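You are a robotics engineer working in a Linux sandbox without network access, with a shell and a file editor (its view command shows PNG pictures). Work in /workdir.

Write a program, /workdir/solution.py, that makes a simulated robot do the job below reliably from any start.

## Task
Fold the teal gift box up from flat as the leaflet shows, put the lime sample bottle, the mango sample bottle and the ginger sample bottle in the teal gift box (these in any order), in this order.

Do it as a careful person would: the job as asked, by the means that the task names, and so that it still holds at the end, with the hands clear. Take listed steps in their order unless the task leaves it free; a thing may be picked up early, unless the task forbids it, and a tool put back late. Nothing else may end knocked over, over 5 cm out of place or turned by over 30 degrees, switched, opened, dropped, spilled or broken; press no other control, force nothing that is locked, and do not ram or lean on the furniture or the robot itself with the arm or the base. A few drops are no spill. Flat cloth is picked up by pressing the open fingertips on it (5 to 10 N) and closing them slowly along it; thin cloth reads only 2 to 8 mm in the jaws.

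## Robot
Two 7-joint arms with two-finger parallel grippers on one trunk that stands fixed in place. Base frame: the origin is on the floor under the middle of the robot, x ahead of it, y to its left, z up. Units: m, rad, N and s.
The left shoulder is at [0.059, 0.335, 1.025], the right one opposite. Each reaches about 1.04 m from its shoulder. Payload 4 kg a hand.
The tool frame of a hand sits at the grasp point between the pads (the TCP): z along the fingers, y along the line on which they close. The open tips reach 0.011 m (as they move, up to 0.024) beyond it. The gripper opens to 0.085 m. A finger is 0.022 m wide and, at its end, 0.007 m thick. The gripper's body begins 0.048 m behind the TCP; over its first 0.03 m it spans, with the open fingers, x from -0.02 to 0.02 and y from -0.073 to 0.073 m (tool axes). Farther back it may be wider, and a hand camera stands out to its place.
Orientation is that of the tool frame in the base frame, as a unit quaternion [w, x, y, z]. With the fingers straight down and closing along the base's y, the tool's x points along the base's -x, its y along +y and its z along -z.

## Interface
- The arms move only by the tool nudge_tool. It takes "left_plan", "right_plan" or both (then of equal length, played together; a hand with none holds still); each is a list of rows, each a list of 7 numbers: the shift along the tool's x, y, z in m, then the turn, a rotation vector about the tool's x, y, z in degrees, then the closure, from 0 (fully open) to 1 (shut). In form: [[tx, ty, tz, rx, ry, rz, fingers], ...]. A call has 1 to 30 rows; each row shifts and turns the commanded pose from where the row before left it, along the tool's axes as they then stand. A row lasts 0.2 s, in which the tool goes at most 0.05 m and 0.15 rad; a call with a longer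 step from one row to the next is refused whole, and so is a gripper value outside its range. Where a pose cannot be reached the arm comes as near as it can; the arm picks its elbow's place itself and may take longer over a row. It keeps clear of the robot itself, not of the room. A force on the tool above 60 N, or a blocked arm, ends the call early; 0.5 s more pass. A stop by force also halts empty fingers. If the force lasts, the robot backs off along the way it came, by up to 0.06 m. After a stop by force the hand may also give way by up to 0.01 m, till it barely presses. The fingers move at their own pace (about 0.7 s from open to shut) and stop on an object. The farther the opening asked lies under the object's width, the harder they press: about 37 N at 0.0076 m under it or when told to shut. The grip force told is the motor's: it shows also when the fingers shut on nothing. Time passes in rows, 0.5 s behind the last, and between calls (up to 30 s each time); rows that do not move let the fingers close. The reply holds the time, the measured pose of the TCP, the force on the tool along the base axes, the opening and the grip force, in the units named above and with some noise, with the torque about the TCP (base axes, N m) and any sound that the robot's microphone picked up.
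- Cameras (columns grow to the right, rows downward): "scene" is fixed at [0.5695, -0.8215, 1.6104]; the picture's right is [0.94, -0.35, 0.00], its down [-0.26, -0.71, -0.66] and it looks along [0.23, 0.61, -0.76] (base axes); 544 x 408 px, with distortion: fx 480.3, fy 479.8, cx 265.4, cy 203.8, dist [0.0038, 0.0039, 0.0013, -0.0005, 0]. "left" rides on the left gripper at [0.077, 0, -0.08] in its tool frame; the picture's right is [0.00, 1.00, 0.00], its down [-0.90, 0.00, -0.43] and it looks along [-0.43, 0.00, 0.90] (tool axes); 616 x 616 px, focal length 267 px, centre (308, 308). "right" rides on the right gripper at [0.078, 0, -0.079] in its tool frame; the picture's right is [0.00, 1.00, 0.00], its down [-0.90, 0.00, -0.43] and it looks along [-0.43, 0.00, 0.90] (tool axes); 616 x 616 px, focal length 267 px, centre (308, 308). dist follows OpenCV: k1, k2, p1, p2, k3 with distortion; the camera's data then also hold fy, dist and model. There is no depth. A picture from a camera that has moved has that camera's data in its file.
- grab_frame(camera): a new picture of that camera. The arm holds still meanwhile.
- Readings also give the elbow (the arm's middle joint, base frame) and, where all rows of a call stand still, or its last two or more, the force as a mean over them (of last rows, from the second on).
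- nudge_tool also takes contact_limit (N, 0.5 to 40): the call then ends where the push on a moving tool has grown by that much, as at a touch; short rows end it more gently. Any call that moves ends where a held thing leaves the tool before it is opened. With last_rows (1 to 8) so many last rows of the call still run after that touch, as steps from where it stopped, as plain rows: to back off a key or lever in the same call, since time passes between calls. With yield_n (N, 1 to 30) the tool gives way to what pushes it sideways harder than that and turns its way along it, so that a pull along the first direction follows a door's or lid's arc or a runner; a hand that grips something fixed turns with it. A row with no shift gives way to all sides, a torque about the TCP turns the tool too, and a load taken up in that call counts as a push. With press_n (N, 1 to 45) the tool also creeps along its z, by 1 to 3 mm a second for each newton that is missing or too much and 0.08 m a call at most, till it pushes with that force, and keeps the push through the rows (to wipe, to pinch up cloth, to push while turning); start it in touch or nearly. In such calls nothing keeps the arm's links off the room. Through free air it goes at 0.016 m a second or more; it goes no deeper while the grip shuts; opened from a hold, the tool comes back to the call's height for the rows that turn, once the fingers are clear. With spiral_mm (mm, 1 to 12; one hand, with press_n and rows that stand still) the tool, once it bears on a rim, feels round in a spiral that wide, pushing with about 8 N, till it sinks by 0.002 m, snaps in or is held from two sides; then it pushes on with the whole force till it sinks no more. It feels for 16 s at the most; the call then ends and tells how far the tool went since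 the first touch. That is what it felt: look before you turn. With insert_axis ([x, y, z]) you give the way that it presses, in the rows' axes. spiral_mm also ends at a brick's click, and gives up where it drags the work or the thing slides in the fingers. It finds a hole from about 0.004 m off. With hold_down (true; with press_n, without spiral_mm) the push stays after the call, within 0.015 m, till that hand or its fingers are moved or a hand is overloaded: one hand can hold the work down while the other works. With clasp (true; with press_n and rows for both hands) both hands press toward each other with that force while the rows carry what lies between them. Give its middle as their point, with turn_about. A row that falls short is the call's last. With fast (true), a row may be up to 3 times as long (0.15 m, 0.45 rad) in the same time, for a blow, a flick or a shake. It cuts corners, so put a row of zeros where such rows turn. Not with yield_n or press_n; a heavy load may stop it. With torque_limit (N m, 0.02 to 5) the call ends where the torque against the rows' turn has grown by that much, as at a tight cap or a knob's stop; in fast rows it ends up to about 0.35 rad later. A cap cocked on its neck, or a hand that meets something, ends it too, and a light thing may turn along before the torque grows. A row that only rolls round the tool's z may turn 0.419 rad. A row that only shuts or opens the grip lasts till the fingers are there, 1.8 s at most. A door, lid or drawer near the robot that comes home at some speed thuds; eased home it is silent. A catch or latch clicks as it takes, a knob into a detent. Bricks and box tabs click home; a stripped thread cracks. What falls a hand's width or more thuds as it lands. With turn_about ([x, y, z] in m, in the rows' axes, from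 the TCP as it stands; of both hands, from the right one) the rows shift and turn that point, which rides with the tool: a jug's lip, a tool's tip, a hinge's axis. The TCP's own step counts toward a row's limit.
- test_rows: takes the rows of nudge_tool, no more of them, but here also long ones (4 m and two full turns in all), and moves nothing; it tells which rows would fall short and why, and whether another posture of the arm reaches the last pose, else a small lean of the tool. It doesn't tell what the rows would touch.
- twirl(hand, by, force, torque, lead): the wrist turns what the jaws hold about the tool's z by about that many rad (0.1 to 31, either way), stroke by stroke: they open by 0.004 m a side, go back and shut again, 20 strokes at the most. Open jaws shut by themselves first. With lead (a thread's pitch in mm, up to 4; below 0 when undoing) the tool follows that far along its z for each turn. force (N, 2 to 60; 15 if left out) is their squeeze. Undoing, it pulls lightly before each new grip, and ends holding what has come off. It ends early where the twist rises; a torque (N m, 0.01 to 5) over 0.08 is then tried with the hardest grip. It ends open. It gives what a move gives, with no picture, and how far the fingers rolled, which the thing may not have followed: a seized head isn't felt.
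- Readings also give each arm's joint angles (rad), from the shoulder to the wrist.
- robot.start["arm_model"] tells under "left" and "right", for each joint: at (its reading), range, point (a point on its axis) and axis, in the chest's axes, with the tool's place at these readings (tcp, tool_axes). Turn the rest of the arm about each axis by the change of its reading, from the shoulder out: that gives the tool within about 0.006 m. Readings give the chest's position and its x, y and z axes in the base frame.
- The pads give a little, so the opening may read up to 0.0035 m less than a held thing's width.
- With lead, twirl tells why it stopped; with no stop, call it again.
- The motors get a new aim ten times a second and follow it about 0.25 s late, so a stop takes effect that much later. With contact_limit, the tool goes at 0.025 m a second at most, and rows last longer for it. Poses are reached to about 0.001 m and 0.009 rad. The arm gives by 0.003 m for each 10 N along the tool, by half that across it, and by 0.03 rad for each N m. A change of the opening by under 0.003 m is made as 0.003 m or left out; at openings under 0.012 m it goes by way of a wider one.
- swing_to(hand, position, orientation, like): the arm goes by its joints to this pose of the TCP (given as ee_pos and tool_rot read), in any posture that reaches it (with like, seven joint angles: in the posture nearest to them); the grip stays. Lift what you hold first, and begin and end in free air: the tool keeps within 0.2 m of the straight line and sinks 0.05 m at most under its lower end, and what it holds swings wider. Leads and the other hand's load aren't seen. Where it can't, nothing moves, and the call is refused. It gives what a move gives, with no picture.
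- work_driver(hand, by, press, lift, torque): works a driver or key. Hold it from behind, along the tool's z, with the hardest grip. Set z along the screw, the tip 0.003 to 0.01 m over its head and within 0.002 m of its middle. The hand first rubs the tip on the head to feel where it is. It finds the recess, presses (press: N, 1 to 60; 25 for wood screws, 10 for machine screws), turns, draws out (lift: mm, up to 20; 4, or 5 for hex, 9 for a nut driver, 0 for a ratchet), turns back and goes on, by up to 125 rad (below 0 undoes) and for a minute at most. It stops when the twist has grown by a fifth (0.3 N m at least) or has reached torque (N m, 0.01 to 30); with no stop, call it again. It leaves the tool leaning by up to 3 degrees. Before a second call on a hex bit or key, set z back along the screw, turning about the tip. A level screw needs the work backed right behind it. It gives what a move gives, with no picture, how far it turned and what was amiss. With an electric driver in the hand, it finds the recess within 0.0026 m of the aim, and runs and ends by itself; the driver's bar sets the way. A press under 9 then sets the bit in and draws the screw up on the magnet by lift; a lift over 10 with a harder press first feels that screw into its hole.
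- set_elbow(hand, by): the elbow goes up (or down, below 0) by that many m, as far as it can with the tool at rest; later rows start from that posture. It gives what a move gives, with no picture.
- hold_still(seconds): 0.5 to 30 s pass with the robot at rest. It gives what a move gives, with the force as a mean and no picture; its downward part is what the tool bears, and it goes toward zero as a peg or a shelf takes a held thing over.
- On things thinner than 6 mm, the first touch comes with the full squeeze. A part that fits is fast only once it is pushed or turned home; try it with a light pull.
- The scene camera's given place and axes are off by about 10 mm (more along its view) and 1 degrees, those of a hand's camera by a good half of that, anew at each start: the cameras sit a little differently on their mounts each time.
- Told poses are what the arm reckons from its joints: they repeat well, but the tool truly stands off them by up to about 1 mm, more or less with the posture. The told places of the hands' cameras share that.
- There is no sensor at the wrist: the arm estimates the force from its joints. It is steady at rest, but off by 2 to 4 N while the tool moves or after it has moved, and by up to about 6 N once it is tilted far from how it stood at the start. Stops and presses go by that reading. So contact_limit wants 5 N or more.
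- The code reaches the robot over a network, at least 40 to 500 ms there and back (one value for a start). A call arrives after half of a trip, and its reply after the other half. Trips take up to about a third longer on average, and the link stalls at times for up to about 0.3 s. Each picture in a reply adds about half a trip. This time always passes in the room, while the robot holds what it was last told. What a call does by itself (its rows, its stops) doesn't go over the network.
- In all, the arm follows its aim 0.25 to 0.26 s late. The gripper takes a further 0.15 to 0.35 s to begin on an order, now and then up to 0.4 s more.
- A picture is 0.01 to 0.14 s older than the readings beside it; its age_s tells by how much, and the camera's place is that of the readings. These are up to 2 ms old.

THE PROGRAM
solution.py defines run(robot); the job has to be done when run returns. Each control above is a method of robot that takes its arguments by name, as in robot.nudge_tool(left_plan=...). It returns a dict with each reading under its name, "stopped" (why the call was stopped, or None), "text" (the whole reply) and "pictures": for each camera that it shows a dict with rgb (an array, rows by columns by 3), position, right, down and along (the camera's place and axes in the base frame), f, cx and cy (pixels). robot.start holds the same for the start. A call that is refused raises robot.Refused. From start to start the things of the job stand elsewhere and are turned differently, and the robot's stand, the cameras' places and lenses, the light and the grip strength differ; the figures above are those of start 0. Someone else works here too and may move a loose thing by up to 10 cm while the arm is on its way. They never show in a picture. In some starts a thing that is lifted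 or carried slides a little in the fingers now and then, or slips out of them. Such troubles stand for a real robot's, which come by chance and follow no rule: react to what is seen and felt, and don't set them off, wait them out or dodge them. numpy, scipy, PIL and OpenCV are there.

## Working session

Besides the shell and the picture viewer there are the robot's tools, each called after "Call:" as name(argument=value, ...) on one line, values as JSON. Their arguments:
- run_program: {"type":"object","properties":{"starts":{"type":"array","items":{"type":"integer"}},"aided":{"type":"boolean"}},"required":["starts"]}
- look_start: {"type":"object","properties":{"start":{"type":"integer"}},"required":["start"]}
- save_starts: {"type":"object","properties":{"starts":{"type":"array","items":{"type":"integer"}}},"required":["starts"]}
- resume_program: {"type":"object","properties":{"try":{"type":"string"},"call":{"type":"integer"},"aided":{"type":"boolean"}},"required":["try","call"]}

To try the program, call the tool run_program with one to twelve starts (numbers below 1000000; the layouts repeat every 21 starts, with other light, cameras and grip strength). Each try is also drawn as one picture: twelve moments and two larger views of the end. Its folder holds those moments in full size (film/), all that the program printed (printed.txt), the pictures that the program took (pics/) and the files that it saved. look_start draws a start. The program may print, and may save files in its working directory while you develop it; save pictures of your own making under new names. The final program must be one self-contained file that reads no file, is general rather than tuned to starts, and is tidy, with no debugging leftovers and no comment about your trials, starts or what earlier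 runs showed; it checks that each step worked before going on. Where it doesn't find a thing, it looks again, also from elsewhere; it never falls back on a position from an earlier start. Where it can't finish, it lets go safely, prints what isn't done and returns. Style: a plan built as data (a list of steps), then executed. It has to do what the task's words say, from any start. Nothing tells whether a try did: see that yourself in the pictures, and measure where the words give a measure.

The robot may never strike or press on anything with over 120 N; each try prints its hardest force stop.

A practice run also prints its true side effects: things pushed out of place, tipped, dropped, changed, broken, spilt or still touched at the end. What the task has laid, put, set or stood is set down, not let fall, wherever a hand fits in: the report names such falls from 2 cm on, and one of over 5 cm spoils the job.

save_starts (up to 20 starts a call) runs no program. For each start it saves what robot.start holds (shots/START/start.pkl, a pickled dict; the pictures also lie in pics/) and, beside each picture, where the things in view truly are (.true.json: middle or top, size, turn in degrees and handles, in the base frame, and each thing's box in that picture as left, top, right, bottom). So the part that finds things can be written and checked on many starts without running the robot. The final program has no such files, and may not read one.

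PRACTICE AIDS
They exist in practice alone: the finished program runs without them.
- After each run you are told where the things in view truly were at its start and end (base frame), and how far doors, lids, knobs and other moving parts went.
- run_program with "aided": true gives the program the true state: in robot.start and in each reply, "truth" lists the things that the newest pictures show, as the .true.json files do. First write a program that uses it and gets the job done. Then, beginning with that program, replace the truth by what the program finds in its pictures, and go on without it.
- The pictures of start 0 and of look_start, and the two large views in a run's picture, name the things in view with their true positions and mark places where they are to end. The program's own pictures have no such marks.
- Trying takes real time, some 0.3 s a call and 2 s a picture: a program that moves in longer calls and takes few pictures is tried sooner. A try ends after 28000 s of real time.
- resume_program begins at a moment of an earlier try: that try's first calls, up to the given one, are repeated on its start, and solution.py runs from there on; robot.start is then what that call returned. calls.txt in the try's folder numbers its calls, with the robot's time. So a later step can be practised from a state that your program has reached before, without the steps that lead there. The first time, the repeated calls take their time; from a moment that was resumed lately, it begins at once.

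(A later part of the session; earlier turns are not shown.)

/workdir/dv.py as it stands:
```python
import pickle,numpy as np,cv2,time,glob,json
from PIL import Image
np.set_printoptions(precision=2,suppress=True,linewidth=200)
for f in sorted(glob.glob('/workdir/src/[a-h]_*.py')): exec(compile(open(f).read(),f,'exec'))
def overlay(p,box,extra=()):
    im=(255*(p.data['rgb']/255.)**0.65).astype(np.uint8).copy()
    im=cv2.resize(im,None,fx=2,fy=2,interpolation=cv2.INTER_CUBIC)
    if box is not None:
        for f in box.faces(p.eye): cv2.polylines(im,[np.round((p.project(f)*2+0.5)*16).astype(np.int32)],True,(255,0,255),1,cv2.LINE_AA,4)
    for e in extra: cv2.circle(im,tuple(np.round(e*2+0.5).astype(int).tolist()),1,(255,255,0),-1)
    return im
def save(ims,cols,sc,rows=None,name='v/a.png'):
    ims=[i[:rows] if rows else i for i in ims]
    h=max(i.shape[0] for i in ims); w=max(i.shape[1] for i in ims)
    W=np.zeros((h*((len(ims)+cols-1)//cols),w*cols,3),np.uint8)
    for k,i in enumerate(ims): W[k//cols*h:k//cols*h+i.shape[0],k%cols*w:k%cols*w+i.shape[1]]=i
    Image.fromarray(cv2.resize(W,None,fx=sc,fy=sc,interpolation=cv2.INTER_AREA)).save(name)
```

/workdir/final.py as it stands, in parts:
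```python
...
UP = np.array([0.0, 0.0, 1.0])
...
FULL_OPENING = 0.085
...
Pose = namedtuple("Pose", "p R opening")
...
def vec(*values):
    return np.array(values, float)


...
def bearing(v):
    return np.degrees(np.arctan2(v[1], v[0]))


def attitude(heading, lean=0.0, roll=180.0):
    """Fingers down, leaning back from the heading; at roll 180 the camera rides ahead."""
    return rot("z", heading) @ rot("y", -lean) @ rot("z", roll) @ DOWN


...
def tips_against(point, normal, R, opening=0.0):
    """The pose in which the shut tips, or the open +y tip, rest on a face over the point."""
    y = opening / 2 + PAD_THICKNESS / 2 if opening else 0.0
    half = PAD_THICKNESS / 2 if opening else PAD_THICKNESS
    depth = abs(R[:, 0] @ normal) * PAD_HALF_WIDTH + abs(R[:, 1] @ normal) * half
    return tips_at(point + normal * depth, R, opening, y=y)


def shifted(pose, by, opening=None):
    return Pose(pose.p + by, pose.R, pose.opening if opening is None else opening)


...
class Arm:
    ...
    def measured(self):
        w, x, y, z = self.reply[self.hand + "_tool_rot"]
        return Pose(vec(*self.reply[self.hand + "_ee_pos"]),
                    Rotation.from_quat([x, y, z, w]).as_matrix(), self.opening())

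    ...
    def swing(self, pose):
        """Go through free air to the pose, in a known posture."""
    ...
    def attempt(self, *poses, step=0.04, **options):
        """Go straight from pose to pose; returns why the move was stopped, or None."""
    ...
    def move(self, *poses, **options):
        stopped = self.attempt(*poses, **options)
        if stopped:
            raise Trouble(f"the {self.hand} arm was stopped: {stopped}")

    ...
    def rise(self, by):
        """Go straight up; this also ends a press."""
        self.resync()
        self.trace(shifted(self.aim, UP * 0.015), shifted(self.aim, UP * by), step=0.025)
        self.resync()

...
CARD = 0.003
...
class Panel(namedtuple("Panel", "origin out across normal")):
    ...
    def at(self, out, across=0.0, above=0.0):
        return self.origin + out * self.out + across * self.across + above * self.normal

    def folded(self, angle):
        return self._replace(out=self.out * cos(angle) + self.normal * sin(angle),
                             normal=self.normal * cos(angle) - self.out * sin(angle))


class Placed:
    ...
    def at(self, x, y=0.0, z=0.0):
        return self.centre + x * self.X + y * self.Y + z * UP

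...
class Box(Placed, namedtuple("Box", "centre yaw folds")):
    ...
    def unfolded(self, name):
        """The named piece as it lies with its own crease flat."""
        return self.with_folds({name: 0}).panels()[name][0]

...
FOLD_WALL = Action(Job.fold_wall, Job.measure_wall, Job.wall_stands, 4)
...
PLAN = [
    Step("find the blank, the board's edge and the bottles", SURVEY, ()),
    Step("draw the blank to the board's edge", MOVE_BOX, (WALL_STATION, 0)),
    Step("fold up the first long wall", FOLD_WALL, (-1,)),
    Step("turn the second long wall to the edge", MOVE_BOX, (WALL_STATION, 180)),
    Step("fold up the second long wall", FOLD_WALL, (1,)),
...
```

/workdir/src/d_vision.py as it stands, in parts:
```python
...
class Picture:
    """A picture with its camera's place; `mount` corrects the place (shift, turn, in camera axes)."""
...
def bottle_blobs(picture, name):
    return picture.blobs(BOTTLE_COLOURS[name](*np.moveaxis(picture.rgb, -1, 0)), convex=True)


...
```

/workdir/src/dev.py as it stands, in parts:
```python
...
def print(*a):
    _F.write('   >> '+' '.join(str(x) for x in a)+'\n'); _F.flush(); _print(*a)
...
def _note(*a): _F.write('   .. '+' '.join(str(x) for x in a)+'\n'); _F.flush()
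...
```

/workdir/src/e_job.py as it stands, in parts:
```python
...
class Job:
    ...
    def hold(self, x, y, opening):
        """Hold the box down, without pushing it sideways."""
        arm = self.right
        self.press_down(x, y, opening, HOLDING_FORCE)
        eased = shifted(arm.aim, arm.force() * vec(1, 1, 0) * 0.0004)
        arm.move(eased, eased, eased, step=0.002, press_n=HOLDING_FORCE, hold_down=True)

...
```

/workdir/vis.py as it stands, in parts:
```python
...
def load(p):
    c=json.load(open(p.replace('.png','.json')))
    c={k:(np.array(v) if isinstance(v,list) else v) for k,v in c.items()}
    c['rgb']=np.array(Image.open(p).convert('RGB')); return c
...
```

```bash
cd /workdir && sed -n 1,270p src/e_job.py
```

```text
# ---------------------------------------------------------------- the job

WALL_STATION, END_STATION, PIVOT, RESTING = 0.072, 0.060, 0.022, 0.11
SWEPT_DISCS = [(PIVOT, 0.0, 0.224), (0.072, 0.165, 0.075), (0.072, -0.16, 0.07), (0.145, -0.147, 0.075)]
SEARCH_SPOTS = [vec(0.68, -0.1, 0.72), vec(0.68, 0.25, 0.72), vec(0.62, -0.3, 0.72)]
CALIBRATION_VIEWS = {"left": [(0.34, 25, 90), (0.34, 25, 270), (0.31, 35, 180)],
                     "right": [(0.32, 15, 90), (0.32, 15, 270), (0.30, 30, 180), (0.28, 0, 180)]}
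SLOTS = [[(0.027, 0.0)], [(-0.02, -0.053), (-0.02, 0.053)],
         [(0.0, -0.068), (0.0, 0.068), (0.027, -0.053), (0.027, 0.053), (-0.02, 0.0), (0.0, 0.0)]]
SPARE_SPOTS = [(0.01, -0.22), (0.01, 0.22), (0.14, -0.1), (0.14, 0.0), (0.14, 0.1), (0.1, -0.22), (0.1, 0.22)]
STANDING_GRIPS = [(25, 180), (35, 180), (45, 180)]
LYING_GRIPS = [(35, 0), (45, 0), (55, 0), (55, 180), (65, 180), (75, 180), (90, 180), (120, 180), (145, 180)]
CARRY_HEIGHTS = (0.012, 0.069, 0.115)
HOLDING_FORCE = 30
WIDE_OPENING, NARROW_OPENING, RELEASE_OPENING = 0.078, 0.058, 0.054
UNDER_FLAP = [(135, 100, 20), (135, 30, 58), (125, -20, 58), (88, -20, 58)]
ROLL_OVER = [(0, 30, 0.035), (15, 30, 0.035), (30, 30, 0.034), (45, 30, 0.033),
             (60, 28, 0.031), (75, 26, 0.029), (90, 24, 0.027)]
TUCK_IN = [(-31, 40, 20, 36), (-31, 30, 15, 36), (-32, 20, 8, 36), (-33, 12, 3, 36),
           (-33, 7, 0, 36), (-26, 7, 0, 29), (-20, 7, 0, 24)]


Transfer = namedtuple("Transfer", "arm grip opening start end")


class Job:
    """What is known of the box and the bottles, and the actions that change them."""

    def __init__(self, robot):
        self.arms = self.left, self.right = Arm(robot, "left"), Arm(robot, "right")
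        self.box = self.bench = None
        self.clicks, self.pinches = {-1: 0, 1: 0}, {-1: 0, 1: 0}
        self.bottles, self.settled, self.stowed = {}, set(), set()

    # ------------------------------------------------------------ looking

    def partner(self, arm):
        return self.right if arm is self.left else self.left

    def sight_blank(self):
        self.right.park()
        for spot in SEARCH_SPOTS:
            blank = find_blank(self.left.view(spot, 0.42, lean=35))
            if blank:
                return blank
        raise Trouble("the blank is not in sight")

    def survey(self):
        """Calibrate both cameras on the blank, find board and bottles, and choose where to fold."""
        blank, levels = self.sight_blank(), []
        for arm in (self.left, self.right):
            self.partner(arm).park()
            pictures = [arm.view(blank.centre, *view) for view in CALIBRATION_VIEWS[arm.hand]]
            blank, mount, errors = calibrate(pictures, blank)
            if len(errors) < 400 or np.mean(np.abs(errors) < 1) < 0.85:
                raise Trouble("the views of the blank disagree")
            arm.mount = mount
            levels.append(blank.centre[2])
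        self.box = Box(vec(*blank.centre[:2], np.mean(levels)), wrap(blank.yaw, 180), {})
        self.bench = next(filter(None, (find_board_edge(picture, self.box) for picture in pictures[::-1])), None)
        if not self.bench:
            raise Trouble("the board's edge is not in sight")
        self.search_bottles(list(BOTTLE_COLOURS))
        self.bench = self.roomiest_bench()

    def measure_blank(self):
        if self.surveyed():
            self.look(self.box)

    def surveyed(self):
        return self.bench is not None and len(self.bottles) == len(BOTTLE_COLOURS)

    def roomiest_bench(self):
        """The place along the edge where the work stays farthest from the bottles."""
        def merit(bench):
            gap = min(clearance(bench.at(x, y)[None], self.bottle_posts()) - radius for x, y, radius in SWEPT_DISCS)
            awkward = max(0.0, abs(bench.centre[1] + 0.13) - 0.08)
            return min(gap, 0.035) - 0.1 * np.linalg.norm(bench.centre - self.bench.centre) - 0.5 * awkward
        return max((self.bench._replace(centre=self.bench.at(0, y)) for y in np.linspace(-0.15, 0.15, 61)), key=merit)

    def look(self, *guesses):
        """Measure the box from above, given the ways in which it may lie and be folded by now."""
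        self.left.park()
        target, distance = guesses[0].centre, 0.28
        for enough in (0.93, 0.93, 0.92, 0.9, 0.87, 0.85):
            picture = self.right.view(target, distance, heading=wrap(guesses[0].yaw, 180))
            box, fit = find_box(picture, guesses)
            if fit > enough and np.linalg.norm(box.centre - target) < 0.03:
                self.box = box
                return picture
            target, distance = (box.centre, 0.29) if fit > 0.85 else ((target + box.centre) / 2, 0.36)
        raise Trouble("the box does not look as it should")

    def on_board(self, bottle):
        x, y = self.bench.local(bottle.centre)
        return -0.02 < x < 0.36 and abs(y) < 0.6

    def spot_bottles(self, arm, target, distance, names, swerve=22):
        """Look at the target from two sides; returns the bottles seen and how well they fit."""
        self.partner(arm).park()
        toward = bearing(target - arm.shoulder)
        pictures = [arm.view(target, distance, lean=38, heading=toward + turn) for turn in (-swerve, swerve)]
        return {name: find_bottle(pictures, name, self.box, self.on_board) for name in names}

    def search_bottles(self, names):
        best = dict.fromkeys(names, 0.55)
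        for along, swerve in ((0.2, 22), (0.35, 35), (0.05, 35)):
            for arm in (self.left, self.right):
                target = self.bench.at(0.19, arm.side * along)
                for name, (bottle, fit) in self.spot_bottles(arm, target, 0.35, names, swerve).items():
                    if fit > best[name]:
                        self.bottles[name], best[name] = bottle, fit
                if min(best.values()) > 0.75:
                    return
            if min(best.values()) > 0.55:
                return
        raise Trouble("not in sight: " + ", ".join(name for name in names if best[name] <= 0.55))

    # ------------------------------------------------------------ moving and holding the box

    def press_down(self, x, y, opening, force):
        """Set the right hand's open fingers on the box's floor."""
        arm = self.right
        pose = tips_at(self.box.at(x, y, CARD + 0.005), attitude(wrap(self.box.yaw, 180)), opening)
        arm.swing(shifted(pose, UP * 0.1))
        arm.move(shifted(pose, UP * 0.06))
        arm.move(pose, contact_limit=8)
        arm.move(*[pose] * 5, press_n=force)
        if abs(arm.measured().p[2] + 0.005 - pose.p[2]) > 0.0045:
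            raise Trouble("the hand did not land on the box's floor")

    def hold(self, x, y, opening):
        """Hold the box down, without pushing it sideways."""
        arm = self.right
        self.press_down(x, y, opening, HOLDING_FORCE)
        eased = shifted(arm.aim, arm.force() * vec(1, 1, 0) * 0.0004)
        arm.move(eased, eased, eased, step=0.002, press_n=HOLDING_FORCE, hold_down=True)

    def move_box(self, depth, turn):
        goal = self.bench.at(depth)
        by = wrap(self.bench.yaw + turn - self.box.yaw)
        walls = [side for side in (-1, 1) if self.wall_stands(side)]
        if walls:
            self.carry_box(min(walls, key=lambda side: side * self.box.X @ self.bench.X), goal, by)
        else:
            self.drag_blank(goal, by)

    def measure_place(self, depth, turn):
        self.look(self.box._replace(centre=self.bench.at(depth), yaw=self.bench.yaw + turn), self.box)

    def box_is_at(self, depth, turn):
        x, y = self.bench.local(self.box.centre)
        return abs(x - depth) < 0.004 and abs(y) < 0.012 and abs(wrap(self.box.yaw - self.bench.yaw - turn)) < 2.5

    def drag_blank(self, goal, by):
        arm = self.right
        self.press_down(-0.02 * np.sign(self.box.X @ self.bench.X), 0.0, FULL_OPENING, 11)
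        target, R = goal + rot("z", by) @ (arm.measured().p - self.box.centre), rot("z", by) @ arm.aim.R
        for _ in range(4):
            short = (target - arm.measured().p) * vec(1, 1, 0)
            arm.trace(*[Pose(arm.aim.p + short, R, FULL_OPENING)] * 3, step=0.005, press_n=11)
            if np.linalg.norm((target - arm.measured().p)[:2]) < 0.0015:
                break
        arm.rise(0.1)

    def carry_box(self, side, goal, by):
        """Pinch a standing long wall and slide the box along; wide turns are made at the board's edge."""
        arm, box = self.right, self.box
        toward = bearing(goal - arm.shoulder)
        heading = toward - by / 2 + wrap(box.yaw + 90 + by / 2 - toward, 180)

        def pinch(centre, turn, height, opening=0.0):
            point = centre + rot("z", turn) @ box.X * side * HALF_WIDTH + UP * height
            return tips_at(point, attitude(heading + turn), opening)

        arm.swing(pinch(box.centre, 0, 0.12))
        arm.move(pinch(box.centre, 0, 0.07, 0.04), pinch(box.centre, 0, 0.07, 0.04))
        arm.move(pinch(box.centre, 0, 0.02, 0.04), contact_limit=8)
        arm.grip(0.0)
        if not 0.001 < arm.opening() < 0.006:
            raise Trouble("the wall is not between the fingers")
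        if abs(by) > 45:
            pivot = self.bench.at(PIVOT)
            route = [pinch(pivot, turn, 0.021) for turn in np.linspace(0, by, 27)]
        else:
            route = [pinch(box.centre + (goal - box.centre) * k, by * k, 0.021) for k in np.linspace(0, 1, 7)]
        arm.attempt(*route, pinch(goal, by, 0.02), step=0.015)
        arm.grip(0.04)
        arm.rise(0.1)

    # ------------------------------------------------------------ folding

    def fold_wall(self, side):
        """Lift the overhanging long wall and lay it right over, so that it springs back upright."""
        arm, name = self.left, ("wall", side, 0)
        self.hold(-side * 0.025, 0.0, FULL_OPENING)
        flat = self.box.unfolded(name)
        heading = bearing(-flat.out) - 28
        R = attitude(heading, 58)

        def push(angle):
            wall = flat.folded(angle)
            radius = np.interp(angle, (0, 90, 120, 180), (0.045, 0.032, 0.036, 0.043))
            lead = np.interp(angle, (0, 90, 180), (0, 0.007, 0.004))
            return tips_against(wall.at(radius, 0, -CARD / 2) - flat.out * lead, -wall.normal, R)

        under = push(-10)
        clear = Pose(under.p + flat.out * 0.06 + UP * 0.15, attitude(heading, 15), 0.0)
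        arm.swing(clear)
        arm.move(shifted(under, flat.out * 0.05 + UP * 0.03), shifted(under, flat.out * 0.04), under)
        arm.move(*map(push, [*range(0, 191, 10), 195, 195]), step=0.015)
        arm.move(*map(push, range(170, 59, -15)), shifted(push(60), flat.out * 0.05 + UP * 0.01), clear)
        self.right.rise(0.1)

    def measure_wall(self, side):
        self.look(*[self.box.with_folds({("wall", side, 0): angle, ("ear", side, -1): ears, ("ear", side, 1): ears})
                    for angle, ears in ((91, -42), (78, -28), (60, 0), (35, 0), (0, 0), (105, -45))])

    def wall_stands(self, side):
        return 76 < self.box.folds.get(("wall", side, 0), 0) < 105

    def end_attitude(self, end, lean):
        """The left hand over a box end, leaning outward, its +y finger toward the box."""
        return attitude(bearing(-end * self.box.Y), lean, 270)

    def hold_for_end(self, end):
        self.hold(0.0, -end * 0.036, 0.066)

    def fold_ears(self, end):
        """Sweep each ear inward and far over, so that it springs back across the end."""
        arm, R = self.left, self.end_attitude(end, 20)
        box = self.box.with_folds({("wall", -1, 0): 90, ("wall", 1, 0): 90})
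        self.hold_for_end(end)
        for count, side in enumerate(side for side in (-end, end) if not self.ear_is_in(side, end)):
            flat = box.unfolded(("ear", side, end))

            def push(angle):
                ear = flat.folded(angle)
                return tips_against(ear.at(0.036, 0.0165, -CARD / 2), -ear.normal, R)

            if count == 0:
                arm.swing(shifted(push(-70), UP * 0.15))
            arm.move(shifted(push(-70), UP * 0.05), *map(push, np.linspace(-70, 175, 14)))
            arm.move(*map(push, (150, 120, 90, 60)), shifted(push(60), UP * 0.05))
        arm.rise(0.1)
        self.right.rise(0.1)

    def measure_ears(self, end):
        ears = [("ear", side, end) for side in (-1, 1)]
        picture = self.look(self.box.with_folds(dict.fromkeys(ears, 90)), self.box)
        self.box = self.box.with_folds({ear: ear_angle(picture, self.box, ear) or 0.0 for ear in ears})

    def ear_is_in(self, side, end):
        return 72 < self.box.folds.get(("ear", side, end), 0) < 108

    def ears_are_in(self, end):
        return self.ear_is_in(-1, end) and self.ear_is_in(1, end)

    def squaring_route(self, end):
        """Poses that push leaning long walls upright, so that their ears lie low enough for the rim."""
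        R, route = self.end_attitude(end, 20), []
        for side in (end, -end):
            if self.box.folds["wall", side, 0] < 89 and not self.end_is_shut(-end):
                wall = self.box.unfolded(("wall", side, 0)).folded(93)
                on = tips_against(wall.at(0.032, end * 0.085, -CARD / 2), -wall.normal, R)
                beside = shifted(on, -wall.normal * 0.018)
                route += [shifted(beside, UP * 0.06), beside, on, on, on, beside, shifted(beside, UP * 0.06)]
        return route
```

```bash
cd /workdir && sed -n 270,512p src/e_job.py; ls runs | tail -12
```

```text
        return route

    def at_end(self, end, out, up, lean, opening=0.0, across=0.0):
        """The pose with the inner fingertip so many millimetres out from and above the end's crease."""
        point = self.box.unfolded(("outer", 0, end)).at(out / 1000, across / 1000, up / 1000)
        return tips_at(point, self.end_attitude(end, lean), opening / 1000, y=opening / 2000)

    def roll_flap(self, end):
        """Lift the flat flap from below, then bend it over the ears with the inner finger."""
        arm, flat = self.left, self.box.unfolded(("outer", 0, end))

        def lift(angle, lean, radius=0.088):
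            flap = flat.folded(angle)
            return tips_against(flap.at(radius, 0, -CARD / 2), -flap.normal, self.end_attitude(end, lean))

        def roll(angle, lean, radius):
            flap = flat._replace(origin=flat.at(-RIM_WIDTH * angle / 90, 0, WALL_HEIGHT)).folded(90 + angle)
            return tips_against(flap.at(radius, 0, -CARD / 2), -flap.normal, self.end_attitude(end, lean), 0.036)

        arm.move(*[self.at_end(end, *row) for row in UNDER_FLAP])
        arm.move(*[lift(angle, np.interp(angle, (30, 80), (58, 35))) for angle in range(0, 81, 10)],
                 lift(90, 30, 0.083), step=0.015)
        arm.trace(*[roll(*ROLL_OVER[0])] * 3)
        arm.trace(*[roll(*row) for row in ROLL_OVER[1:]], step=0.005)

    def prop_flap(self, end):
        """Raise a flap that has sprung half open with the outer finger, the inner one passing over it."""
        arm, flat = self.left, self.box.unfolded(("outer", 0, end))

        def prop(angle, lean, opening):
            point = flat.folded(angle).at(0.028, 0, -CARD)
            return tips_at(point, self.end_attitude(end, lean), opening, y=-opening / 2)

        arm.move(self.at_end(end, 70, 130, 58, 80), shifted(prop(25, 58, 0.08), flat.out * 0.06), prop(25, 58, 0.08))
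        arm.trace(*[prop(angle, 58, 0.08) for angle in range(30, 91, 15)], step=0.008)
        arm.trace(*[prop(90, 58 - 38 * k, 0.08 - 0.044 * k) for k in np.linspace(0, 1, 12)], step=0.005)

    def lock_end(self, end):
        """Pinch the inner wall against the outer one, then press the rim so that the tabs click home."""
        arm, across = self.left, (0, 30, -30)[self.pinches[end] % 3]
        pinch = self.at_end(end, -7, 7, 0, 9.5, across)
        arm.trace(pinch._replace(opening=0.0))
        arm.grip(0.0)
        tucked = 0.007 < arm.opening() < 0.013
        arm.trace(*[shifted(pinch, -UP * 0.003, 0.0)] * 2)
        arm.trace(shifted(pinch, -UP * 0.003, 0.035))
        arm.trace(shifted(pinch, UP * 0.065, 0.035))
        if tucked:
            on_rim = self.at_end(end, -5.4, 52.5, 0, 0, across)
            arm.move(*[shifted(on_rim, UP * 0.02)] * 5, on_rim)
            arm.move(*[on_rim] * 10, press_n=25)
            self.pinches[end] += 1

    def close_end(self, end):
        arm, route = self.left, self.squaring_route(end)
        self.hold_for_end(end)
        arm.swing(shifted(route[0], UP * 0.06) if route else self.at_end(end, 135, 150, 20))
        arm.move(*route, step=0.02)
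        arm.clicks = 0
        if self.end_is_shut(end):
            arm.move(*[self.at_end(end, -22, up, 0, 40) for up in (120, 70, 70)])
            arm.move(self.at_end(end, -22, 7, 0, 40), contact_limit=8)
        else:
            (self.roll_flap if self.box.folds.get(("outer", 0, end), 0) < 20 else self.prop_flap)(end)
            arm.trace(*[self.at_end(end, *row) for row in TUCK_IN], step=0.003)
        self.lock_end(end)
        arm.rise(0.12)
        self.right.rise(0.1)
        self.clicks[end] += arm.clicks

    def measure_end(self, end):
        self.look(*[self.box.with_folds(dict(zip([(part, 0, end) for part in END_SHAPES], angles)))
                    for angles in ((90, 90, 90), (68, 60, 70), (50, 40, 55), (25, 20, 15), (0, 0, 0))])
        if not self.end_is_shut(end):
            self.clicks[end] = self.pinches[end] = 0

    def end_is_shut(self, end):
        return self.box.folds.get(("outer", 0, end), 0) > 80

    def end_is_locked(self, end):
        return self.end_is_shut(end) and (self.clicks[end] >= 2 or self.pinches[end] >= 3)

    # ------------------------------------------------------------ bottles

    def bottle_posts(self, without=None):
        return [post for name, bottle in self.bottles.items() if name != without for post in bottle.posts()]

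    def inspect(self, name):
        """Measure a bottle from close by, searching anew if it has gone; returns whether it is plain to see."""
        for _ in range(3):
            centre = self.bottles[name].centre
            arm = min(self.arms, key=lambda arm: np.linalg.norm(centre - arm.shoulder))
            bottle, fit = self.spot_bottles(arm, centre, 0.25, [name])[name]
            if fit > 0.62 or fit > 0.35 and self.box.contains(bottle):
                self.bottles[name] = bottle
                if np.linalg.norm(bottle.centre - centre) < 0.06:
                    return fit > 0.62
            else:
                self.search_bottles([name])
        raise Trouble(f"the {name} bottle cannot be made out")

    def destinations(self, bottle):
        """Where the bottle may go next, with a cost: a lying one is first stood up beside the box."""
        if bottle.tilt:
            places = [(Bottle(self.box.at(*spot, BOTTLE_MIDDLE), 0.0, 0.0), 0) for spot in SPARE_SPOTS]
            places += [(Bottle(self.box.at(*spot, BOTTLE_RADIUS), yaw, 90.0), 10)
                       for spot in SPARE_SPOTS[:2] for yaw in (-120, 120)]
        else:
            places = [(Bottle(self.box.at(*spot, CARD + BOTTLE_MIDDLE), 0.0, 0.0), rank)
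                      for rank, row in enumerate(SLOTS) for spot in row]
        return [(place, rank / 200 + np.linalg.norm(place.centre - bottle.centre) / 50) for place, rank in places]

    def rate(self, arm, grip, opening, places, posts):
        """The places, turned every way that the hand can reach with room to spare, by falling merit."""
        rated = []
        for place, cost in places:
            yaw = place.yaw if place.tilt else bearing(place.centre - arm.shoulder)
            for turn in range(-30, 31, 10) if place.tilt else range(-120, 121, 10):
                bottle = place._replace(yaw=yaw + turn)
                pose = bottle.hand(grip, opening)
                if arm.reaches(pose) and arm.reaches(shifted(pose, UP * 0.12)):
                    hand = hand_points(pose)
                    gap = clearance(hand, posts)
                    if opening == RELEASE_OPENING:
                        gap = min(gap, clearance(bottle.faces(None)[0], posts))
                    if gap > 0 and hand[:, 2].min() > self.box.centre[2] + 0.002:
                        askew = abs(turn) / (2000 if place.tilt else 25000)
                        rated.append((min(gap, opening / 5) - cost - askew, bottle))
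        return sorted(rated, key=lambda rating: -rating[0])

    def plan_transfer(self, name):
        """The roomiest way for a hand to take the bottle to its next place; None if there is none."""
        bottle, posts, ways = self.bottles[name], np.array(self.bottle_posts(name) + self.box.posts()), []
        opening = NARROW_OPENING if self.box.contains(bottle) else WIDE_OPENING
        for arm, (lean, roll) in product(self.arms, LYING_GRIPS if bottle.tilt else STANDING_GRIPS):
            grip = attitude(0, lean, roll)
            cost = abs(lean - 35) / 10000 + np.linalg.norm(bottle.centre - arm.shoulder) / 50
            for taking, start in self.rate(arm, grip, opening, [(bottle, cost)], posts)[:1]:
                for leaving, end in self.rate(arm, grip, RELEASE_OPENING, self.destinations(bottle), posts):
                    if all(arm.reaches(shifted(start.toward(end, share).hand(grip), UP * 0.06))
                           for share in np.linspace(0, 1, 13)):
                        ways.append((taking + leaving, Transfer(arm, grip, opening, start, end)))
                        break
        return max(ways, key=lambda way: way[0], default=(0.0, None))[1]

    def carry_route(self, name, way):
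        """The hand's poses as two legs: close over the board, then over whatever is in the way."""
        posts = self.bottle_posts(name) + self.box.posts()
        stations = [way.start.toward(way.end, share) for share in np.linspace(0, 1, 25)]

        def height(bottle):
            load = np.concatenate([hand_points(bottle.hand(way.grip, 0.04)), *bottle.faces(None)])
            return next((up for up in CARRY_HEIGHTS if clearance(load + UP * up, posts) > 0.012
                         and load[:, 2].min() + up > self.box.centre[2] + 0.008), CARRY_HEIGHTS[-1])

        heights = [height(bottle) for bottle in stations]
        climb = max(next((k - 2 for k, up in enumerate(heights) if up > CARRY_HEIGHTS[0]), 24), 0)
        return [[shifted(bottle.hand(way.grip), UP * up) for bottle in leg[:-1:3] + leg[-1:]]
                for leg, up in ((stations[:climb + 1], CARRY_HEIGHTS[0]), (stations[climb:], max(heights)))]

    def take_bottle(self, name, way):
        arm, grasp = way.arm, way.start.hand(way.grip, way.opening)
        self.partner(arm).park()
        arm.swing(shifted(grasp, UP * 0.13))
        arm.move(*[shifted(grasp, UP * 0.08)] * 3)
        seen, fit = find_bottle([arm.picture()], name, self.box, lambda bottle: bottle.tilt == way.start.tilt)
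        if fit < 0.4 or np.linalg.norm(seen.centre - way.start.centre) > 0.009:
            raise Trouble(f"the {name} bottle is no longer where it was")
        arm.move(grasp, contact_limit=7)
        arm.grip(0.0)
        if not arm.holds_bottle():
            raise Trouble(f"the {name} bottle is not between the fingers")

    def set_down(self, arm, pose):
        """Lower the held bottle till it bears, as it should at the pose; returns whether it did so there."""
        for height, step in ((0.008, 0.004), (-0.008, 0.0015)):
            if arm.attempt(shifted(pose, UP * height), step=step, contact_limit=6):
                break
        return arm.holds_bottle() and arm.aim.p[2] - pose.p[2] < 0.03

    def transfer(self, name, way):
        arm, (low, high) = way.arm, self.carry_route(name, way)
        self.take_bottle(name, way)
        stopped = arm.attempt(*low, *high, step=0.02)
        if not stopped and not self.set_down(arm, way.end.hand(way.grip)):
            stopped = "it found no footing"
            if arm.holds_bottle():
                arm.attempt(*high[::-1], step=0.02)
        if stopped:
            self.bottles[name] = way.start._replace(centre=vec(*arm.aim.p[:2], way.start.centre[2]))
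            raise Trouble(f"the {name} bottle did not reach its place ({stopped})")
        self.bottles[name] = way.end
        arm.grip(RELEASE_OPENING)
        arm.move(shifted(arm.aim, UP * 0.11), step=0.02)

    def stow(self, count):
        """Stand a bottle in the box, the middle one first; one that has fallen in is set down anew."""
        loose = sorted(set(self.bottles) - self.stowed, key=lambda name: self.bottles[name].centre[1])
        name = next((name for name in loose if self.box.contains(self.bottles[name])), loose[len(loose) // 2])
        for _ in range(3):
            plain = self.inspect(name)
            inside = self.box.contains(self.bottles[name])
            way = self.plan_transfer(name) if plain and not (inside and name in self.settled) else None
            if not way and not inside:
                raise Trouble(f"the {name} bottle is out of reach")
            self.settled.add(name) if inside else self.settled.discard(name)
            if way:
                self.transfer(name, way)
            if self.box.contains(self.bottles[name]):
                self.settled.add(name)
                self.stowed.add(name)
                return

    def measure_contents(self, count):
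        picture = self.look(self.box)
        for name in sorted(self.stowed):
            bottle, fit = find_bottle([picture], name, self.box, self.box.contains)
            if fit < 0.45 or bottle.tilt != self.bottles[name].tilt:
                tilt = self.bottles[name].tilt
                self.inspect(name)
                if self.bottles[name].tilt > tilt or not self.box.contains(self.bottles[name]):
                    self.stowed.remove(name)
                    self.settled.remove(name)

    def holds(self, count):
        return len(self.stowed) >= count

    # ------------------------------------------------------------ letting go

    def let_go(self):
        """Set down any bottle, free both hands and lift them clear of the work."""
        for arm in self.arms if self.box else ():
            arm.resync()
            if arm.holds_bottle():
                arm.attempt(shifted(arm.aim, UP * (self.box.centre[2] + 0.02 - arm.aim.p[2])),
                            step=0.003, contact_limit=6)
            if arm.aim.p[2] < self.box.centre[2] + 0.13:
                arm.grip(min(arm.opening() + 0.016, FULL_OPENING))
                arm.rise(0.13)

    def stand_clear(self):
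        for arm in self.arms:
            arm.park()
027_start0
028_start0
029_start1
029_start2
029_start4
029_start6
030_start0
030_start14
030_start2
030_start7
030_start8
030_start9
```

```bash
cd /workdir && grep -n -A75 "put the first bottle" runs/030_start8/log.txt | cut -c1-200 | head -110
```

```text
244:== 207 put the first bottle in the box
245-[208] 475 spot_bottles:723 sw R(439,-316,995) F(2,-0,-1) w40.0 q(0.0 0.2 0.0 1.8 0.0 1.1 -0.0)  | 
246-[209] 480 spot_bottles:725 sw L(543,230,870) F(1,1,-2) w0.0 q(-0.6 0.6 -0.8 2.2 0.3 -0.0 0.5)  | 
247-[210] pic left spot_bottles:725 | 
248-[211] 486 spot_bottles:725 sw L(511,130,870) F(0,0,-2) w0.0 q(1.2 0.6 0.8 2.2 -0.6 -0.0 -0.2)  | 
249-[212] pic left spot_bottles:725 | 
250-   .. lime [650. 138. 766.] 0.0 0.92
251-   .. way lime left lean 35 yaws -18 0 tilt 0.0 to [27. -0.] 0.7 s
252-[213] 490 take_bottle:1054 sw L(646,140,904) F(-2,0,-1) w0.0 q(0.3 0.6 0.0 1.8 -0.1 0.2 0.1)  | 
253-[214] 491 take_bottle:1055 nu L(645,139,853) F(-2,0,-2) w78.5  | 
254-[215] pic left take_bottle:1056 | 
255-   .. lime [650. 137. 766.] 0.0 0.78
256-[216] 495 take_bottle:1059 nu L(645,139,773) F(-1,2,-0) w78.5  | 
257-[217] 497 take_bottle:1060 nu L(645,139,774) F(-1,2,-1) w39.2  | l(650,138,768,t0)
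258-[218] 503 transfer:1074 nu L(688,-204,845) F(1,-2,-1) w39.2  | l(693,-204,839,t0)
259-[219] 507 set_down:1067 nu L(688,-205,784) F(-1,0,-1) w39.2  | l(693,-205,779,t0)
260-[220] 510 set_down:1067 nu L(689,-205,776) F(-0,1,-1) w39.2 row 11 : touch | l(694,-205,771,t0)
261-[221] 511 transfer:1083 nu L(689,-205,776) F(-0,0,-1) w54.4  | 
262-[222] 512 transfer:1084 nu L(688,-205,887) F(-1,-1,-1) w54.4  | 
263-[223] 516 look:706 sw L(438,315,994) F(-1,-1,-1) w54.4 q(0.0 0.2 0.0 1.8 -0.0 1.1 -0.0)  | 
264-[224] 518 look:709 sw R(623,-207,920) F(0,1,-1) w40.0 q(0.2 0.7 -0.0 1.2 0.0 1.2 -0.2)  | 
265-[225] pic right look:709 | 
266-   .. box [ 666.7 -205.7  722.1] 1.7 fit 0.981 w-=93 e--=85 e-+=87 w+=88 e+-=90 e++=87 o-=90 r-=90 i-=90 o+=90 r+=90 i+=90
267-   .. lime [ 695. -204.  766.] 0.0 0.94
268-== 225 put the second bottle in the box
269-[226] 521 spot_bottles:723 sw R(439,-315,995) F(1,0,-1) w40.0 q(0.0 0.2 -0.0 1.8 0.0 1.1 -0.0)  | 
270-[227] 525 spot_bottles:725 sw L(728,263,870) F(0,-2,0) w54.4 q(-0.3 0.8 -0.4 1.6 -0.3 0.3 0.9)  | 
271-[228] pic left spot_bottles:725 | 
272-[229] 531 spot_bottles:725 sw L(709,160,870) F(-2,1,-2) w54.4 q(0.7 0.8 0.4 1.6 0.4 0.3 -1.0)  | 
273-[230] pic left spot_bottles:725 | 
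274-   .. mango [847. 189. 766.] 0.0 0.95
275-   .. way mango left lean 35 yaws -10 0 tilt 0.0 to [-20.  53.] 0.4 s
276-[231] 535 take_bottle:1054 sw L(842,190,903) F(-0,-1,-1) w54.4 q(0.2 0.9 -0.0 1.1 -0.0 0.5 0.0)  | 
277-[232] 536 take_bottle:1055 nu L(842,190,853) F(-1,-0,-1) w78.5  | 
278-[233] pic left take_bottle:1056 | 
279-   .. mango [847. 190. 766.] 0.0 0.83
280-[234] 540 take_bottle:1059 nu L(842,190,773) F(0,-1,-0) w78.5  | 
281-[235] 543 take_bottle:1060 nu L(842,190,773) F(0,-0,-1) w39.2  | m(847,189,768,t0)
282-[236] 549 transfer:1074 nu L(640,-153,844) F(-2,-0,-3) w39.2  | m(646,-153,839,t1)
283-[237] 553 set_down:1067 nu L(640,-154,784) F(-1,0,-1) w39.2  | m(645,-153,778,t1)
284-[238] 555 set_down:1067 nu L(640,-153,776) F(0,-3,0) w39.2 row 10 : touch | m(646,-153,771,t0)
285-[239] 556 transfer:1083 nu L(640,-153,776) F(-0,-3,0) w54.4  | 
286-[240] 558 transfer:1084 nu L(640,-153,887) F(1,-2,-0) w54.4  | 
287-[241] 562 look:706 sw L(439,316,995) F(-2,-2,0) w54.4 q(0.1 0.2 0.0 1.8 -0.0 1.1 -0.0)  | 
288-[242] 564 look:709 sw R(624,-207,920) F(1,-1,-1) w40.0 q(0.2 0.7 -0.0 1.2 0.0 1.2 -0.2)  | 
289-[243] pic right look:709 | 
290-   .. box [ 667.  -205.8  722.1] 1.7 fit 0.98 w-=92 e--=85 e-+=87 w+=88 e+-=90 e++=87 o-=90 r-=90 i-=90 o+=90 r+=90 i+=90
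291-   .. lime [ 695. -203.  766.] 0.0 0.96
292-   .. mango [ 644. -150.  766.] 0.0 0.93
293-== 243 put the third bottle in the box
294-[244] 568 spot_bottles:725 sw R(691,-100,870) F(1,0,-2) w40.0 q(0.8 0.8 0.5 1.6 0.2 0.3 -0.8)  | 
295-[245] pic right spot_bottles:725 | 
296-[246] 574 spot_bottles:725 sw R(720,-202,870) F(0,1,-3) w40.0 q(-0.2 0.8 -0.5 1.6 -0.3 0.3 0.9)  | m(647,-153,771,t0)
297-[247] pic right spot_bottles:725 | 
298-   .. ginger [ 834. -112.  766.] 0.0 0.91
299-   .. way ginger right lean 35 yaws 16 7 tilt 0.0 to [-20. -53.] 0.6 s
300-[248] 578 take_bottle:1054 sw R(829,-114,903) F(1,0,-1) w40.0 q(0.3 0.9 0.0 1.1 -0.0 0.6 0.0)  | 
301-[249] 579 take_bottle:1055 nu R(829,-113,854) F(1,1,-1) w77.9  | 
302-[250] pic right take_bottle:1056 | 
303-   .. ginger [1090.  191.  766.] 0.0 0.82
304-   >> put the third bottle in the box: the ginger bottle is no longer where it was
305-[251] 582 look:709 sw R(624,-207,920) F(1,1,-2) w77.9 q(0.2 0.7 0.0 1.2 -0.0 1.2 -0.2)  | 
306-[252] pic right look:709 | 
307-   .. box [ 666.8 -205.9  722.1] 1.7 fit 0.979 w-=92 e--=85 e-+=87 w+=88 e+-=90 e++=87 o-=90 r-=90 i-=90 o+=90 r+=90 i+=90
308-   .. lime [ 695. -203.  766.] 0.0 0.96
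309-   .. mango [ 644. -151.  766.] 0.0 0.91
310-[253] 586 spot_bottles:725 sw R(695,-98,870) F(2,0,-1) w77.9 q(0.8 0.8 0.5 1.6 0.2 0.3 -0.8)  | 
311-[254] pic right spot_bottles:725 | 
312-[255] 592 spot_bottles:725 sw R(724,-199,870) F(0,0,-2) w77.9 q(-0.3 0.8 -0.5 1.6 -0.2 0.3 0.9)  | 
313-[256] pic right spot_bottles:725 | 
314-   .. ginger [ 833. -112.  766.] 0.0 0.91
315-   .. way ginger right lean 35 yaws 16 7 tilt 0.0 to [-20. -53.] 0.7 s
316-[257] 596 take_bottle:1054 sw R(828,-114,903) F(2,1,-2) w77.9 q(0.3 0.9 0.0 1.1 -0.0 0.6 0.0)  | 
317-[258] 597 take_bottle:1055 nu R(829,-114,854) F(2,1,-2) w77.9  | 
318-[259] pic right take_bottle:1056 | 
319-   .. ginger [1091.  190.  766.] 0.0 0.79
```

```bash
cd /workdir && grep -n -A40 "fold up the first long wall" runs/030_start14/log.txt | cut -c1-330 | head -70; echo; grep -n -B8 -A12 "was stopped" runs/030_start9/log.txt | cut -c1-330 | head -50
```

```text
60:== 48 fold up the first long wall
61-[49] 147 press_down:748 sw R(651,-160,841) F(-1,1,0) w85.2 q(0.3 0.9 -0.0 1.1 0.0 1.1 -0.3)  | 
62-[50] 148 press_down:749 nu R(651,-160,802) F(-1,0,0) w85.2  | 
63-[51] 151 press_down:750 nu R(650,-159,741) F(-1,1,0) w85.2  | 
64-[52] 153 press_down:751 nu R(651,-158,736) F(-12,-2,28) w85.6  | (626,-160,723,y0,t0)
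65-[53] 155 hold:760 nu R(651,-158,736) F(-4,-0,28) w85.6  | 
66-[54] 159 fold_wall:832 sw L(442,-150,868) F(2,3,0) w85.2 q(1.0 0.7 0.1 1.4 0.1 0.8 -0.5)  | 
67-[55] 161 fold_wall:833 nu L(503,-150,719) F(1,4,-0) w0.0  | F=1
68-[56] 166 fold_wall:834 nu L(576,-153,773) F(0,2,2) w0.0 , the hardest at 60 N row 18 : the force on the tool passed its limit at 60 N (the readings are from after the stop);  | (636,-160,723,y0,t0) F=123 rfe=-0 lfe=-0 rT=0
69:   >> fold up the first long wall: the left arm was stopped: stopped in row 18 (right hand): the force on the tool passed its limit at 60 N (the readings are from after the stop); the commanded pose is now the measured one
70-[57] 167 let_go:1128 nu L(575,-152,768) F(-2,3,-0) w15.6 , the hardest at 60 N | (662,-158,723,y-1,t0) F=97
71-[58] 170 let_go:1129 nu L(575,-153,898) F(-0,4,-1) w16.0 , the hardest at 60 N | (663,-157,723,y-1,t0) F=68
72-[59] 171 let_go:1128 nu R(652,-158,736) F(-2,-0,3) w85.2 , the hardest at 60 N | 
73-[60] 173 let_go:1129 nu R(652,-158,866) F(-1,1,0) w85.2 , the hardest at 60 N | 
74-[61] 178 look:706 sw L(439,315,994) F(2,0,-2) w16.0 q(0.0 0.2 0.0 1.8 -0.0 1.1 -0.0) , the hardest at 60 N | 
75-[62] 180 look:709 sw R(583,-160,920) F(-1,1,-0) w85.2 q(0.3 0.7 -0.0 1.3 0.0 1.2 -0.3) , the hardest at 60 N | lI=-0
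76-[63] pic right look:709 | 
77-   .. box [ 663.9 -156.6  722.1] -0.5 fit 0.987 w-=68 e--=0 e-+=0
78-[64] 182 look:709 sw R(622,-157,929) F(-2,-0,0) w85.2 q(0.3 0.8 -0.0 1.1 0.0 1.3 -0.3) , the hardest at 60 N | 
79-[65] pic right look:709 | 
80-   .. box [ 663.5 -156.6  722.1] -0.5 fit 0.987 w-=68 e--=0 e-+=0
81-[66] 184 press_down:748 sw R(689,-157,841) F(-1,1,-1) w85.2 q(0.3 1.0 -0.0 0.9 -0.0 1.2 -0.3) , the hardest at 60 N | 
82-[67] 186 press_down:749 nu R(689,-157,801) F(-0,1,1) w85.2 , the hardest at 60 N | 
83-[68] 189 press_down:750 nu R(688,-157,741) F(-1,1,1) w85.2 , the hardest at 60 N | 
84-[69] 191 press_down:751 nu R(690,-156,736) F(-11,-2,28) w85.6 , the hardest at 60 N | (664,-156,723,y-1,t0)
85-[70] 192 hold:760 nu R(690,-156,736) F(-6,-0,29) w85.6 , the hardest at 60 N | 
86-[71] 196 fold_wall:832 sw L(482,-146,869) F(1,2,-1) w16.0 q(0.9 0.8 0.1 1.3 0.1 0.8 -0.4) , the hardest at 60 N | (665,-156,723,y-1,t0)
87-[72] 200 fold_wall:833 nu L(508,-145,719) F(-2,5,5) w0.0 , the hardest at 62 N row 8 : the force on the tool passed its limit at 62 N (the readings are from after the stop);  | 
88:   >> fold up the first long wall: the left arm was stopped: stopped in row 8 (left hand): the force on the tool passed its limit at 62 N (the readings are from after the stop); the commanded pose is now the measured one
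89-[73] 201 let_go:1128 nu L(506,-145,719) F(-2,1,1) w16.4 , the hardest at 62 N | (666,-156,723,y-1,t0)
90-[74] 204 let_go:1129 nu L(507,-145,850) F(2,4,0) w16.0 , the hardest at 62 N | 
91-[75] 205 let_go:1128 nu R(692,-156,736) F(-3,1,5) w85.2 , the hardest at 62 N | 
92-[76] 207 let_go:1129 nu R(692,-157,865) F(0,1,0) w85.2 , the hardest at 62 N | 
93-[77] 213 look:706 sw L(439,316,995) F(0,-1,-1) w16.0 q(0.1 0.2 0.0 1.8 -0.0 1.1 -0.0) , the hardest at 62 N | 
94-[78] 215 look:709 sw R(620,-156,920) F(-1,1,1) w85.2 q(0.3 0.8 -0.0 1.1 0.0 1.2 -0.3) , the hardest at 62 N | 
95-[79] pic right look:709 | 
96-   .. box [ 665.8 -156.1  722.1] -0.6 fit 0.986 w-=68 e--=0 e-+=0
97-[80] 217 press_down:748 sw R(691,-156,840) F(-0,1,0) w85.2 q(0.3 1.0 0.0 0.9 -0.0 1.3 -0.3) , the hardest at 62 N | 
98-[81] 218 press_down:749 nu R(691,-157,800) F(-2,1,0) w85.2 , the hardest at 62 N | 
99-[82] 221 press_down:750 nu R(691,-156,740) F(-1,1,1) w85.2 , the hardest at 62 N | 
100-[83] 223 press_down:751 nu R(693,-155,736) F(-11,-1,28) w86.0 , the hardest at 62 N | (667,-156,723,y-1,t0)
101-[84] 225 hold:760 nu R(693,-156,736) F(-4,-0,29) w86.0 , the hardest at 62 N | 
102-[85] 229 fold_wall:832 sw L(484,-144,868) F(-0,2,2) w16.0 q(0.9 0.8 0.1 1.3 0.1 0.8 -0.4) , the hardest at 62 N | 
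103-[86] 232 fold_wall:833 nu L(508,-146,721) F(-7,8,7) w8.0 , the hardest at 67 N row 9 : the force on the tool passed its limit at 67 N (the readings are from after the stop);  | (668,-156,723,y-1,t0)
104:   >> fold up the first long wall: the left arm was stopped: stopped in row 9 (left hand): the force on the tool passed its limit at 67 N (the readings are from after the stop); the commanded pose is now the measured one
105-[87] 234 let_go:1128 nu L(508,-145,720) F(-1,0,-0) w25.2 , the hardest at 67 N | 
106-[88] 237 let_go:1129 nu L(511,-146,848) F(-0,3,1) w24.0 , the hardest at 67 N | 
107-[89] 238 let_go:1128 nu R(694,-156,736) F(-3,1,4) w85.2 , the hardest at 67 N | 
108-[90] 241 let_go:1129 nu R(695,-156,863) F(-1,1,1) w85.2 , the hardest at 67 N | 
109-[91] 246 look:706 sw L(439,314,995) F(2,1,-0) w24.0 q(0.1 0.2 0.0 1.8 0.0 1.1 -0.0) , the hardest at 67 N | 
110-[92] 248 look:709 sw R(623,-155,920) F(0,1,-1) w85.2 q(0.3 0.8 0.0 1.1 -0.0 1.2 -0.3) , the hardest at 67 N | 
111-[93] pic right look:709 | 
112-   .. box [ 668.5 -155.7  722.1] -0.5 fit 0.987 w-=68 e--=0 e-+=0
113-[94] 251 press_down:748 sw R(693,-156,841) F(-0,1,1) w85.2 q(0.3 1.0 0.0 0.9 -0.0 1.3 -0.3) , the hardest at 67 N | 
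114-[95] 252 press_down:749 nu R(693,-156,801) F(-1,2,0) w85.2 , the hardest at 67 N | 
115-[96] 256 press_down:750 nu R(694,-156,741) F(0,2,0) w85.2 , the hardest at 67 N | 
116-[97] 258 press_down:751 nu R(694,-155,736) F(-12,-2,28) w85.6 , the hardest at 67 N | (669,-156,723,y-1,t0)
117-[98] 259 hold:760 nu R(694,-156,736) F(-3,0,28) w85.6 , the hardest at 67 N | (669,-155,723,y-1,t0)
118-[99] 263 fold_wall:832 sw L(486,-144,868) F(0,3,1) w24.0 q(0.9 0.8 0.1 1.3 0.1 0.8 -0.4) , the hardest at 67 N | 
119-[100] 266 fold_wall:833 nu L(510,-144,722) F(-4,6,4) w0.0 , the hardest at 73 N row 8 : the force on the tool passed its limit at 73 N (the readings are from after the stop);  | 
120:   >> fold up the first long wall: the left arm was stopped: stopped in row 8 (left hand): the force on the tool passed its limit at 73 N (the readings are from after the stop); the commanded pose is now the measured one
121-[101] 268 let_go:1128 nu L(509,-145,723) F(-1,1,1) w16.4 , the hardest at 73 N | (670,-155,723,y-1,t0)
122-[102] 270 let_go:1129 nu L(511,-146,850) F(0,4,-1) w16.0 , the hardest at 73 N | 
123-[103] 271 let_go:1128 nu R(696,-155,736) F(-3,1,3) w85.2 , the hardest at 73 N | 
124-[104] 273 let_go:1129 nu R(696,-157,864) F(-0,1,0) w85.2 , the hardest at 73 N | 
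125-[105] 278 look:706 sw L(439,315,994) F(-1,0,-0) w16.0 q(0.0 0.2 0.0 1.8 -0.0 1.1 -0.0) , the hardest at 73 N | 
126-[106] 280 look:709 sw R(626,-155,921) F(-2,-0,-0) w85.2 q(0.3 0.8 0.0 1.1 -0.0 1.3 -0.3) , the hardest at 73 N | 
127-[107] pic right look:709 | 
128-   .. box [ 670.4 -155.1  722.1] -0.6 fit 0.988 w-=68 e--=0 e-+=0
129:   >> Stopped (no attempt succeeded). Not done: fold up the first long wall; turn the second long wall to the edge; fold up the second long wall; turn the first end over the edge; fold in the first end's ears; roll the first end over its ears and lock it; turn the second end over the edge; fold in the second end's ears; roll

79-[64] 186 press_down:748 sw R(649,-113,840) F(-1,-1,1) w39.9 q(0.3 0.9 -0.0 1.0 0.0 1.2 -0.4)  | 
80-[65] 187 press_down:749 nu R(648,-114,800) F(1,1,2) w85.1  | 
81-[66] 190 press_down:750 nu R(649,-113,740) F(-1,-0,1) w85.1  | 
82-[67] 192 press_down:751 nu R(649,-113,735) F(-11,-4,30) w85.5  | (624,-114,723,y180,t0)
83-[68] 194 hold:760 nu R(649,-113,735) F(-4,-2,29) w85.5  | 
84-[69] 198 fold_wall:832 sw L(442,-102,868) F(-0,1,0) w0.0 q(0.9 0.6 0.1 1.6 0.1 0.7 -0.5)  | 
85-[70] 200 fold_wall:833 nu L(502,-102,717) F(-0,-1,-1) w0.0  | B=1
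86-[71] 204 fold_wall:834 nu L(576,-106,773) F(-1,-1,2) w0.0 , the hardest at 60 N row 18 : the force on the tool passed its limit at 60 N (the readings are from after the stop);  | (640,-115,723,y180,t0) B=118 rbe=-0 lbe=-0 lT=0
87:   >> fold up the second long wall: the left arm was stopped: stopped in row 18 (right hand): the force on the tool passed its limit at 60 N (the readings are from after the stop); the commanded pose is now the measured one
88-[72] 206 let_go:1128 nu L(575,-106,769) F(-2,-1,2) w15.6 , the hardest at 60 N | (651,-112,723,y178,t0) B=110
89-[73] 208 let_go:1129 nu L(575,-106,898) F(0,0,0) w16.0 , the hardest at 60 N | (654,-111,723,y177,t0) B=68
90-[74] 209 let_go:1128 nu R(652,-113,736) F(1,-2,4) w85.1 , the hardest at 60 N | 
91-[75] 211 let_go:1129 nu R(652,-113,864) F(-1,1,0) w85.1 , the hardest at 60 N | 
92-[76] 216 look:706 sw L(440,316,995) F(1,-1,0) w16.0 q(0.1 0.2 0.0 1.8 -0.0 1.1 -0.0) , the hardest at 60 N | 
93-[77] 218 look:709 sw R(581,-113,920) F(1,-0,1) w85.1 q(0.4 0.7 -0.0 1.3 0.0 1.2 -0.4) , the hardest at 60 N | 
94-[78] pic right look:709 | 
95-   .. box [ 654.9 -109.5  721.1] 176.8 fit 0.983 w-=84 e--=-42 e-+=-42 w+=67 e+-=0 e++=0
96-[79] 219 look:709 sw R(614,-110,930) F(-1,-0,0) w85.1 q(0.4 0.8 -0.0 1.1 0.0 1.3 -0.4) , the hardest at 60 N | 
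97-[80] pic right look:709 | 
98-   .. box [ 654.8 -109.3  721.1] 176.9 fit 0.972 w-=84 e--=-42 e-+=-42 w+=68 e+-=0 e++=0
99-[81] 221 press_down:748 sw R(680,-111,840) F(1,-1,0) w85.1 q(0.3 1.0 0.0 0.9 -0.0 1.3 -0.4) , the hardest at 60 N | 
```

```bash
cd /workdir && cat > t9.py <<'E'
exec(open('dv.py').read())
S=pickle.load(open('runs/030_start8/shots.pkl','rb'))
ims=[]
for n,c,p,T in S:
    if n in (250,247):
        P=Picture(p); im=overlay(P,None)
        for b in bottle_blobs(P,'ginger'):
            cs=cv2.findContours(b,cv2.RETR_EXTERNAL,cv2.CHAIN_APPROX_SIMPLE)[0]
            cv2.polylines(im,[c*2 for c in cs],True,(255,0,255),2)
        ims.append(im)
save(ims,2,0.6)
print([ (k,v['centre']) for k,v in T.items() if 'teal' not in k])
E
python3 t9.py
cat > r.py <<'E'
RESUME=('030_start14',48); STOP='turn the second long'
def fold_wall(self, side):
    arm, name = self.left, ("wall", side, 0)
    self.hold(-side * 0.025, 0.0, FULL_OPENING)
    flat = self.box.unfolded(name)
    heading = bearing(-flat.out) - 28
    R = attitude(heading, 58)
    def push(angle):
        wall = flat.folded(angle)
        radius = np.interp(angle, (0, 90, 120, 180), (0.045, 0.032, 0.036, 0.043))
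        lead = np.interp(angle, (0, 90, 180), (0, 0.007, 0.004))
        return tips_against(wall.at(radius, 0, -CARD / 2) - flat.out * lead, -wall.normal, R)
    under = push(-10)
    clear = Pose(under.p + flat.out * 0.06 + UP * 0.15, attitude(heading, 15), 0.0)
    arm.swing(clear)
    arm.move(shifted(under, flat.out * 0.05 + UP * 0.03), shifted(under, flat.out * 0.04), under)
    arm.move(*map(push, range(0, 61, 10)), step=0.015)
    for a in [*range(70,191,10),195]:
        s=arm.attempt(push(a))
        r=arm.reply
        _note(a,'L',np.round(r['left_force']),'R',np.round(r['right_force']),np.round(vec(*r['right_ee_pos'])*1e3,1),'err',np.round((arm.measured().p-push(a).p)*1e3,1))
        if s: break
    arm.move(*map(push, range(170, 59, -15)), shifted(push(60), flat.out * 0.05 + UP * 0.01), clear)
    self.right.rise(0.1)
PLAN[2]=PLAN[2]._replace(action=FOLD_WALL._replace(do=fold_wall,attempts=1))
E
./mk r.py
```

```text
[('lime sample bottle', [0.697, -0.206, 0.771]), ('mango sample bottle', [0.647, -0.153, 0.771]), ('ginger sample bottle', [0.832, -0.114, 0.768]), ('bamboo board', [0.735, -0.114, 0.722]), ('plastic cup', [1.06, 0.13, 0.76]), ('tumbler', [1.17, 0.17, 0.756]), ('bottle cap', [1.1, -0.14, 0.918])]
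1319 solution.py
```

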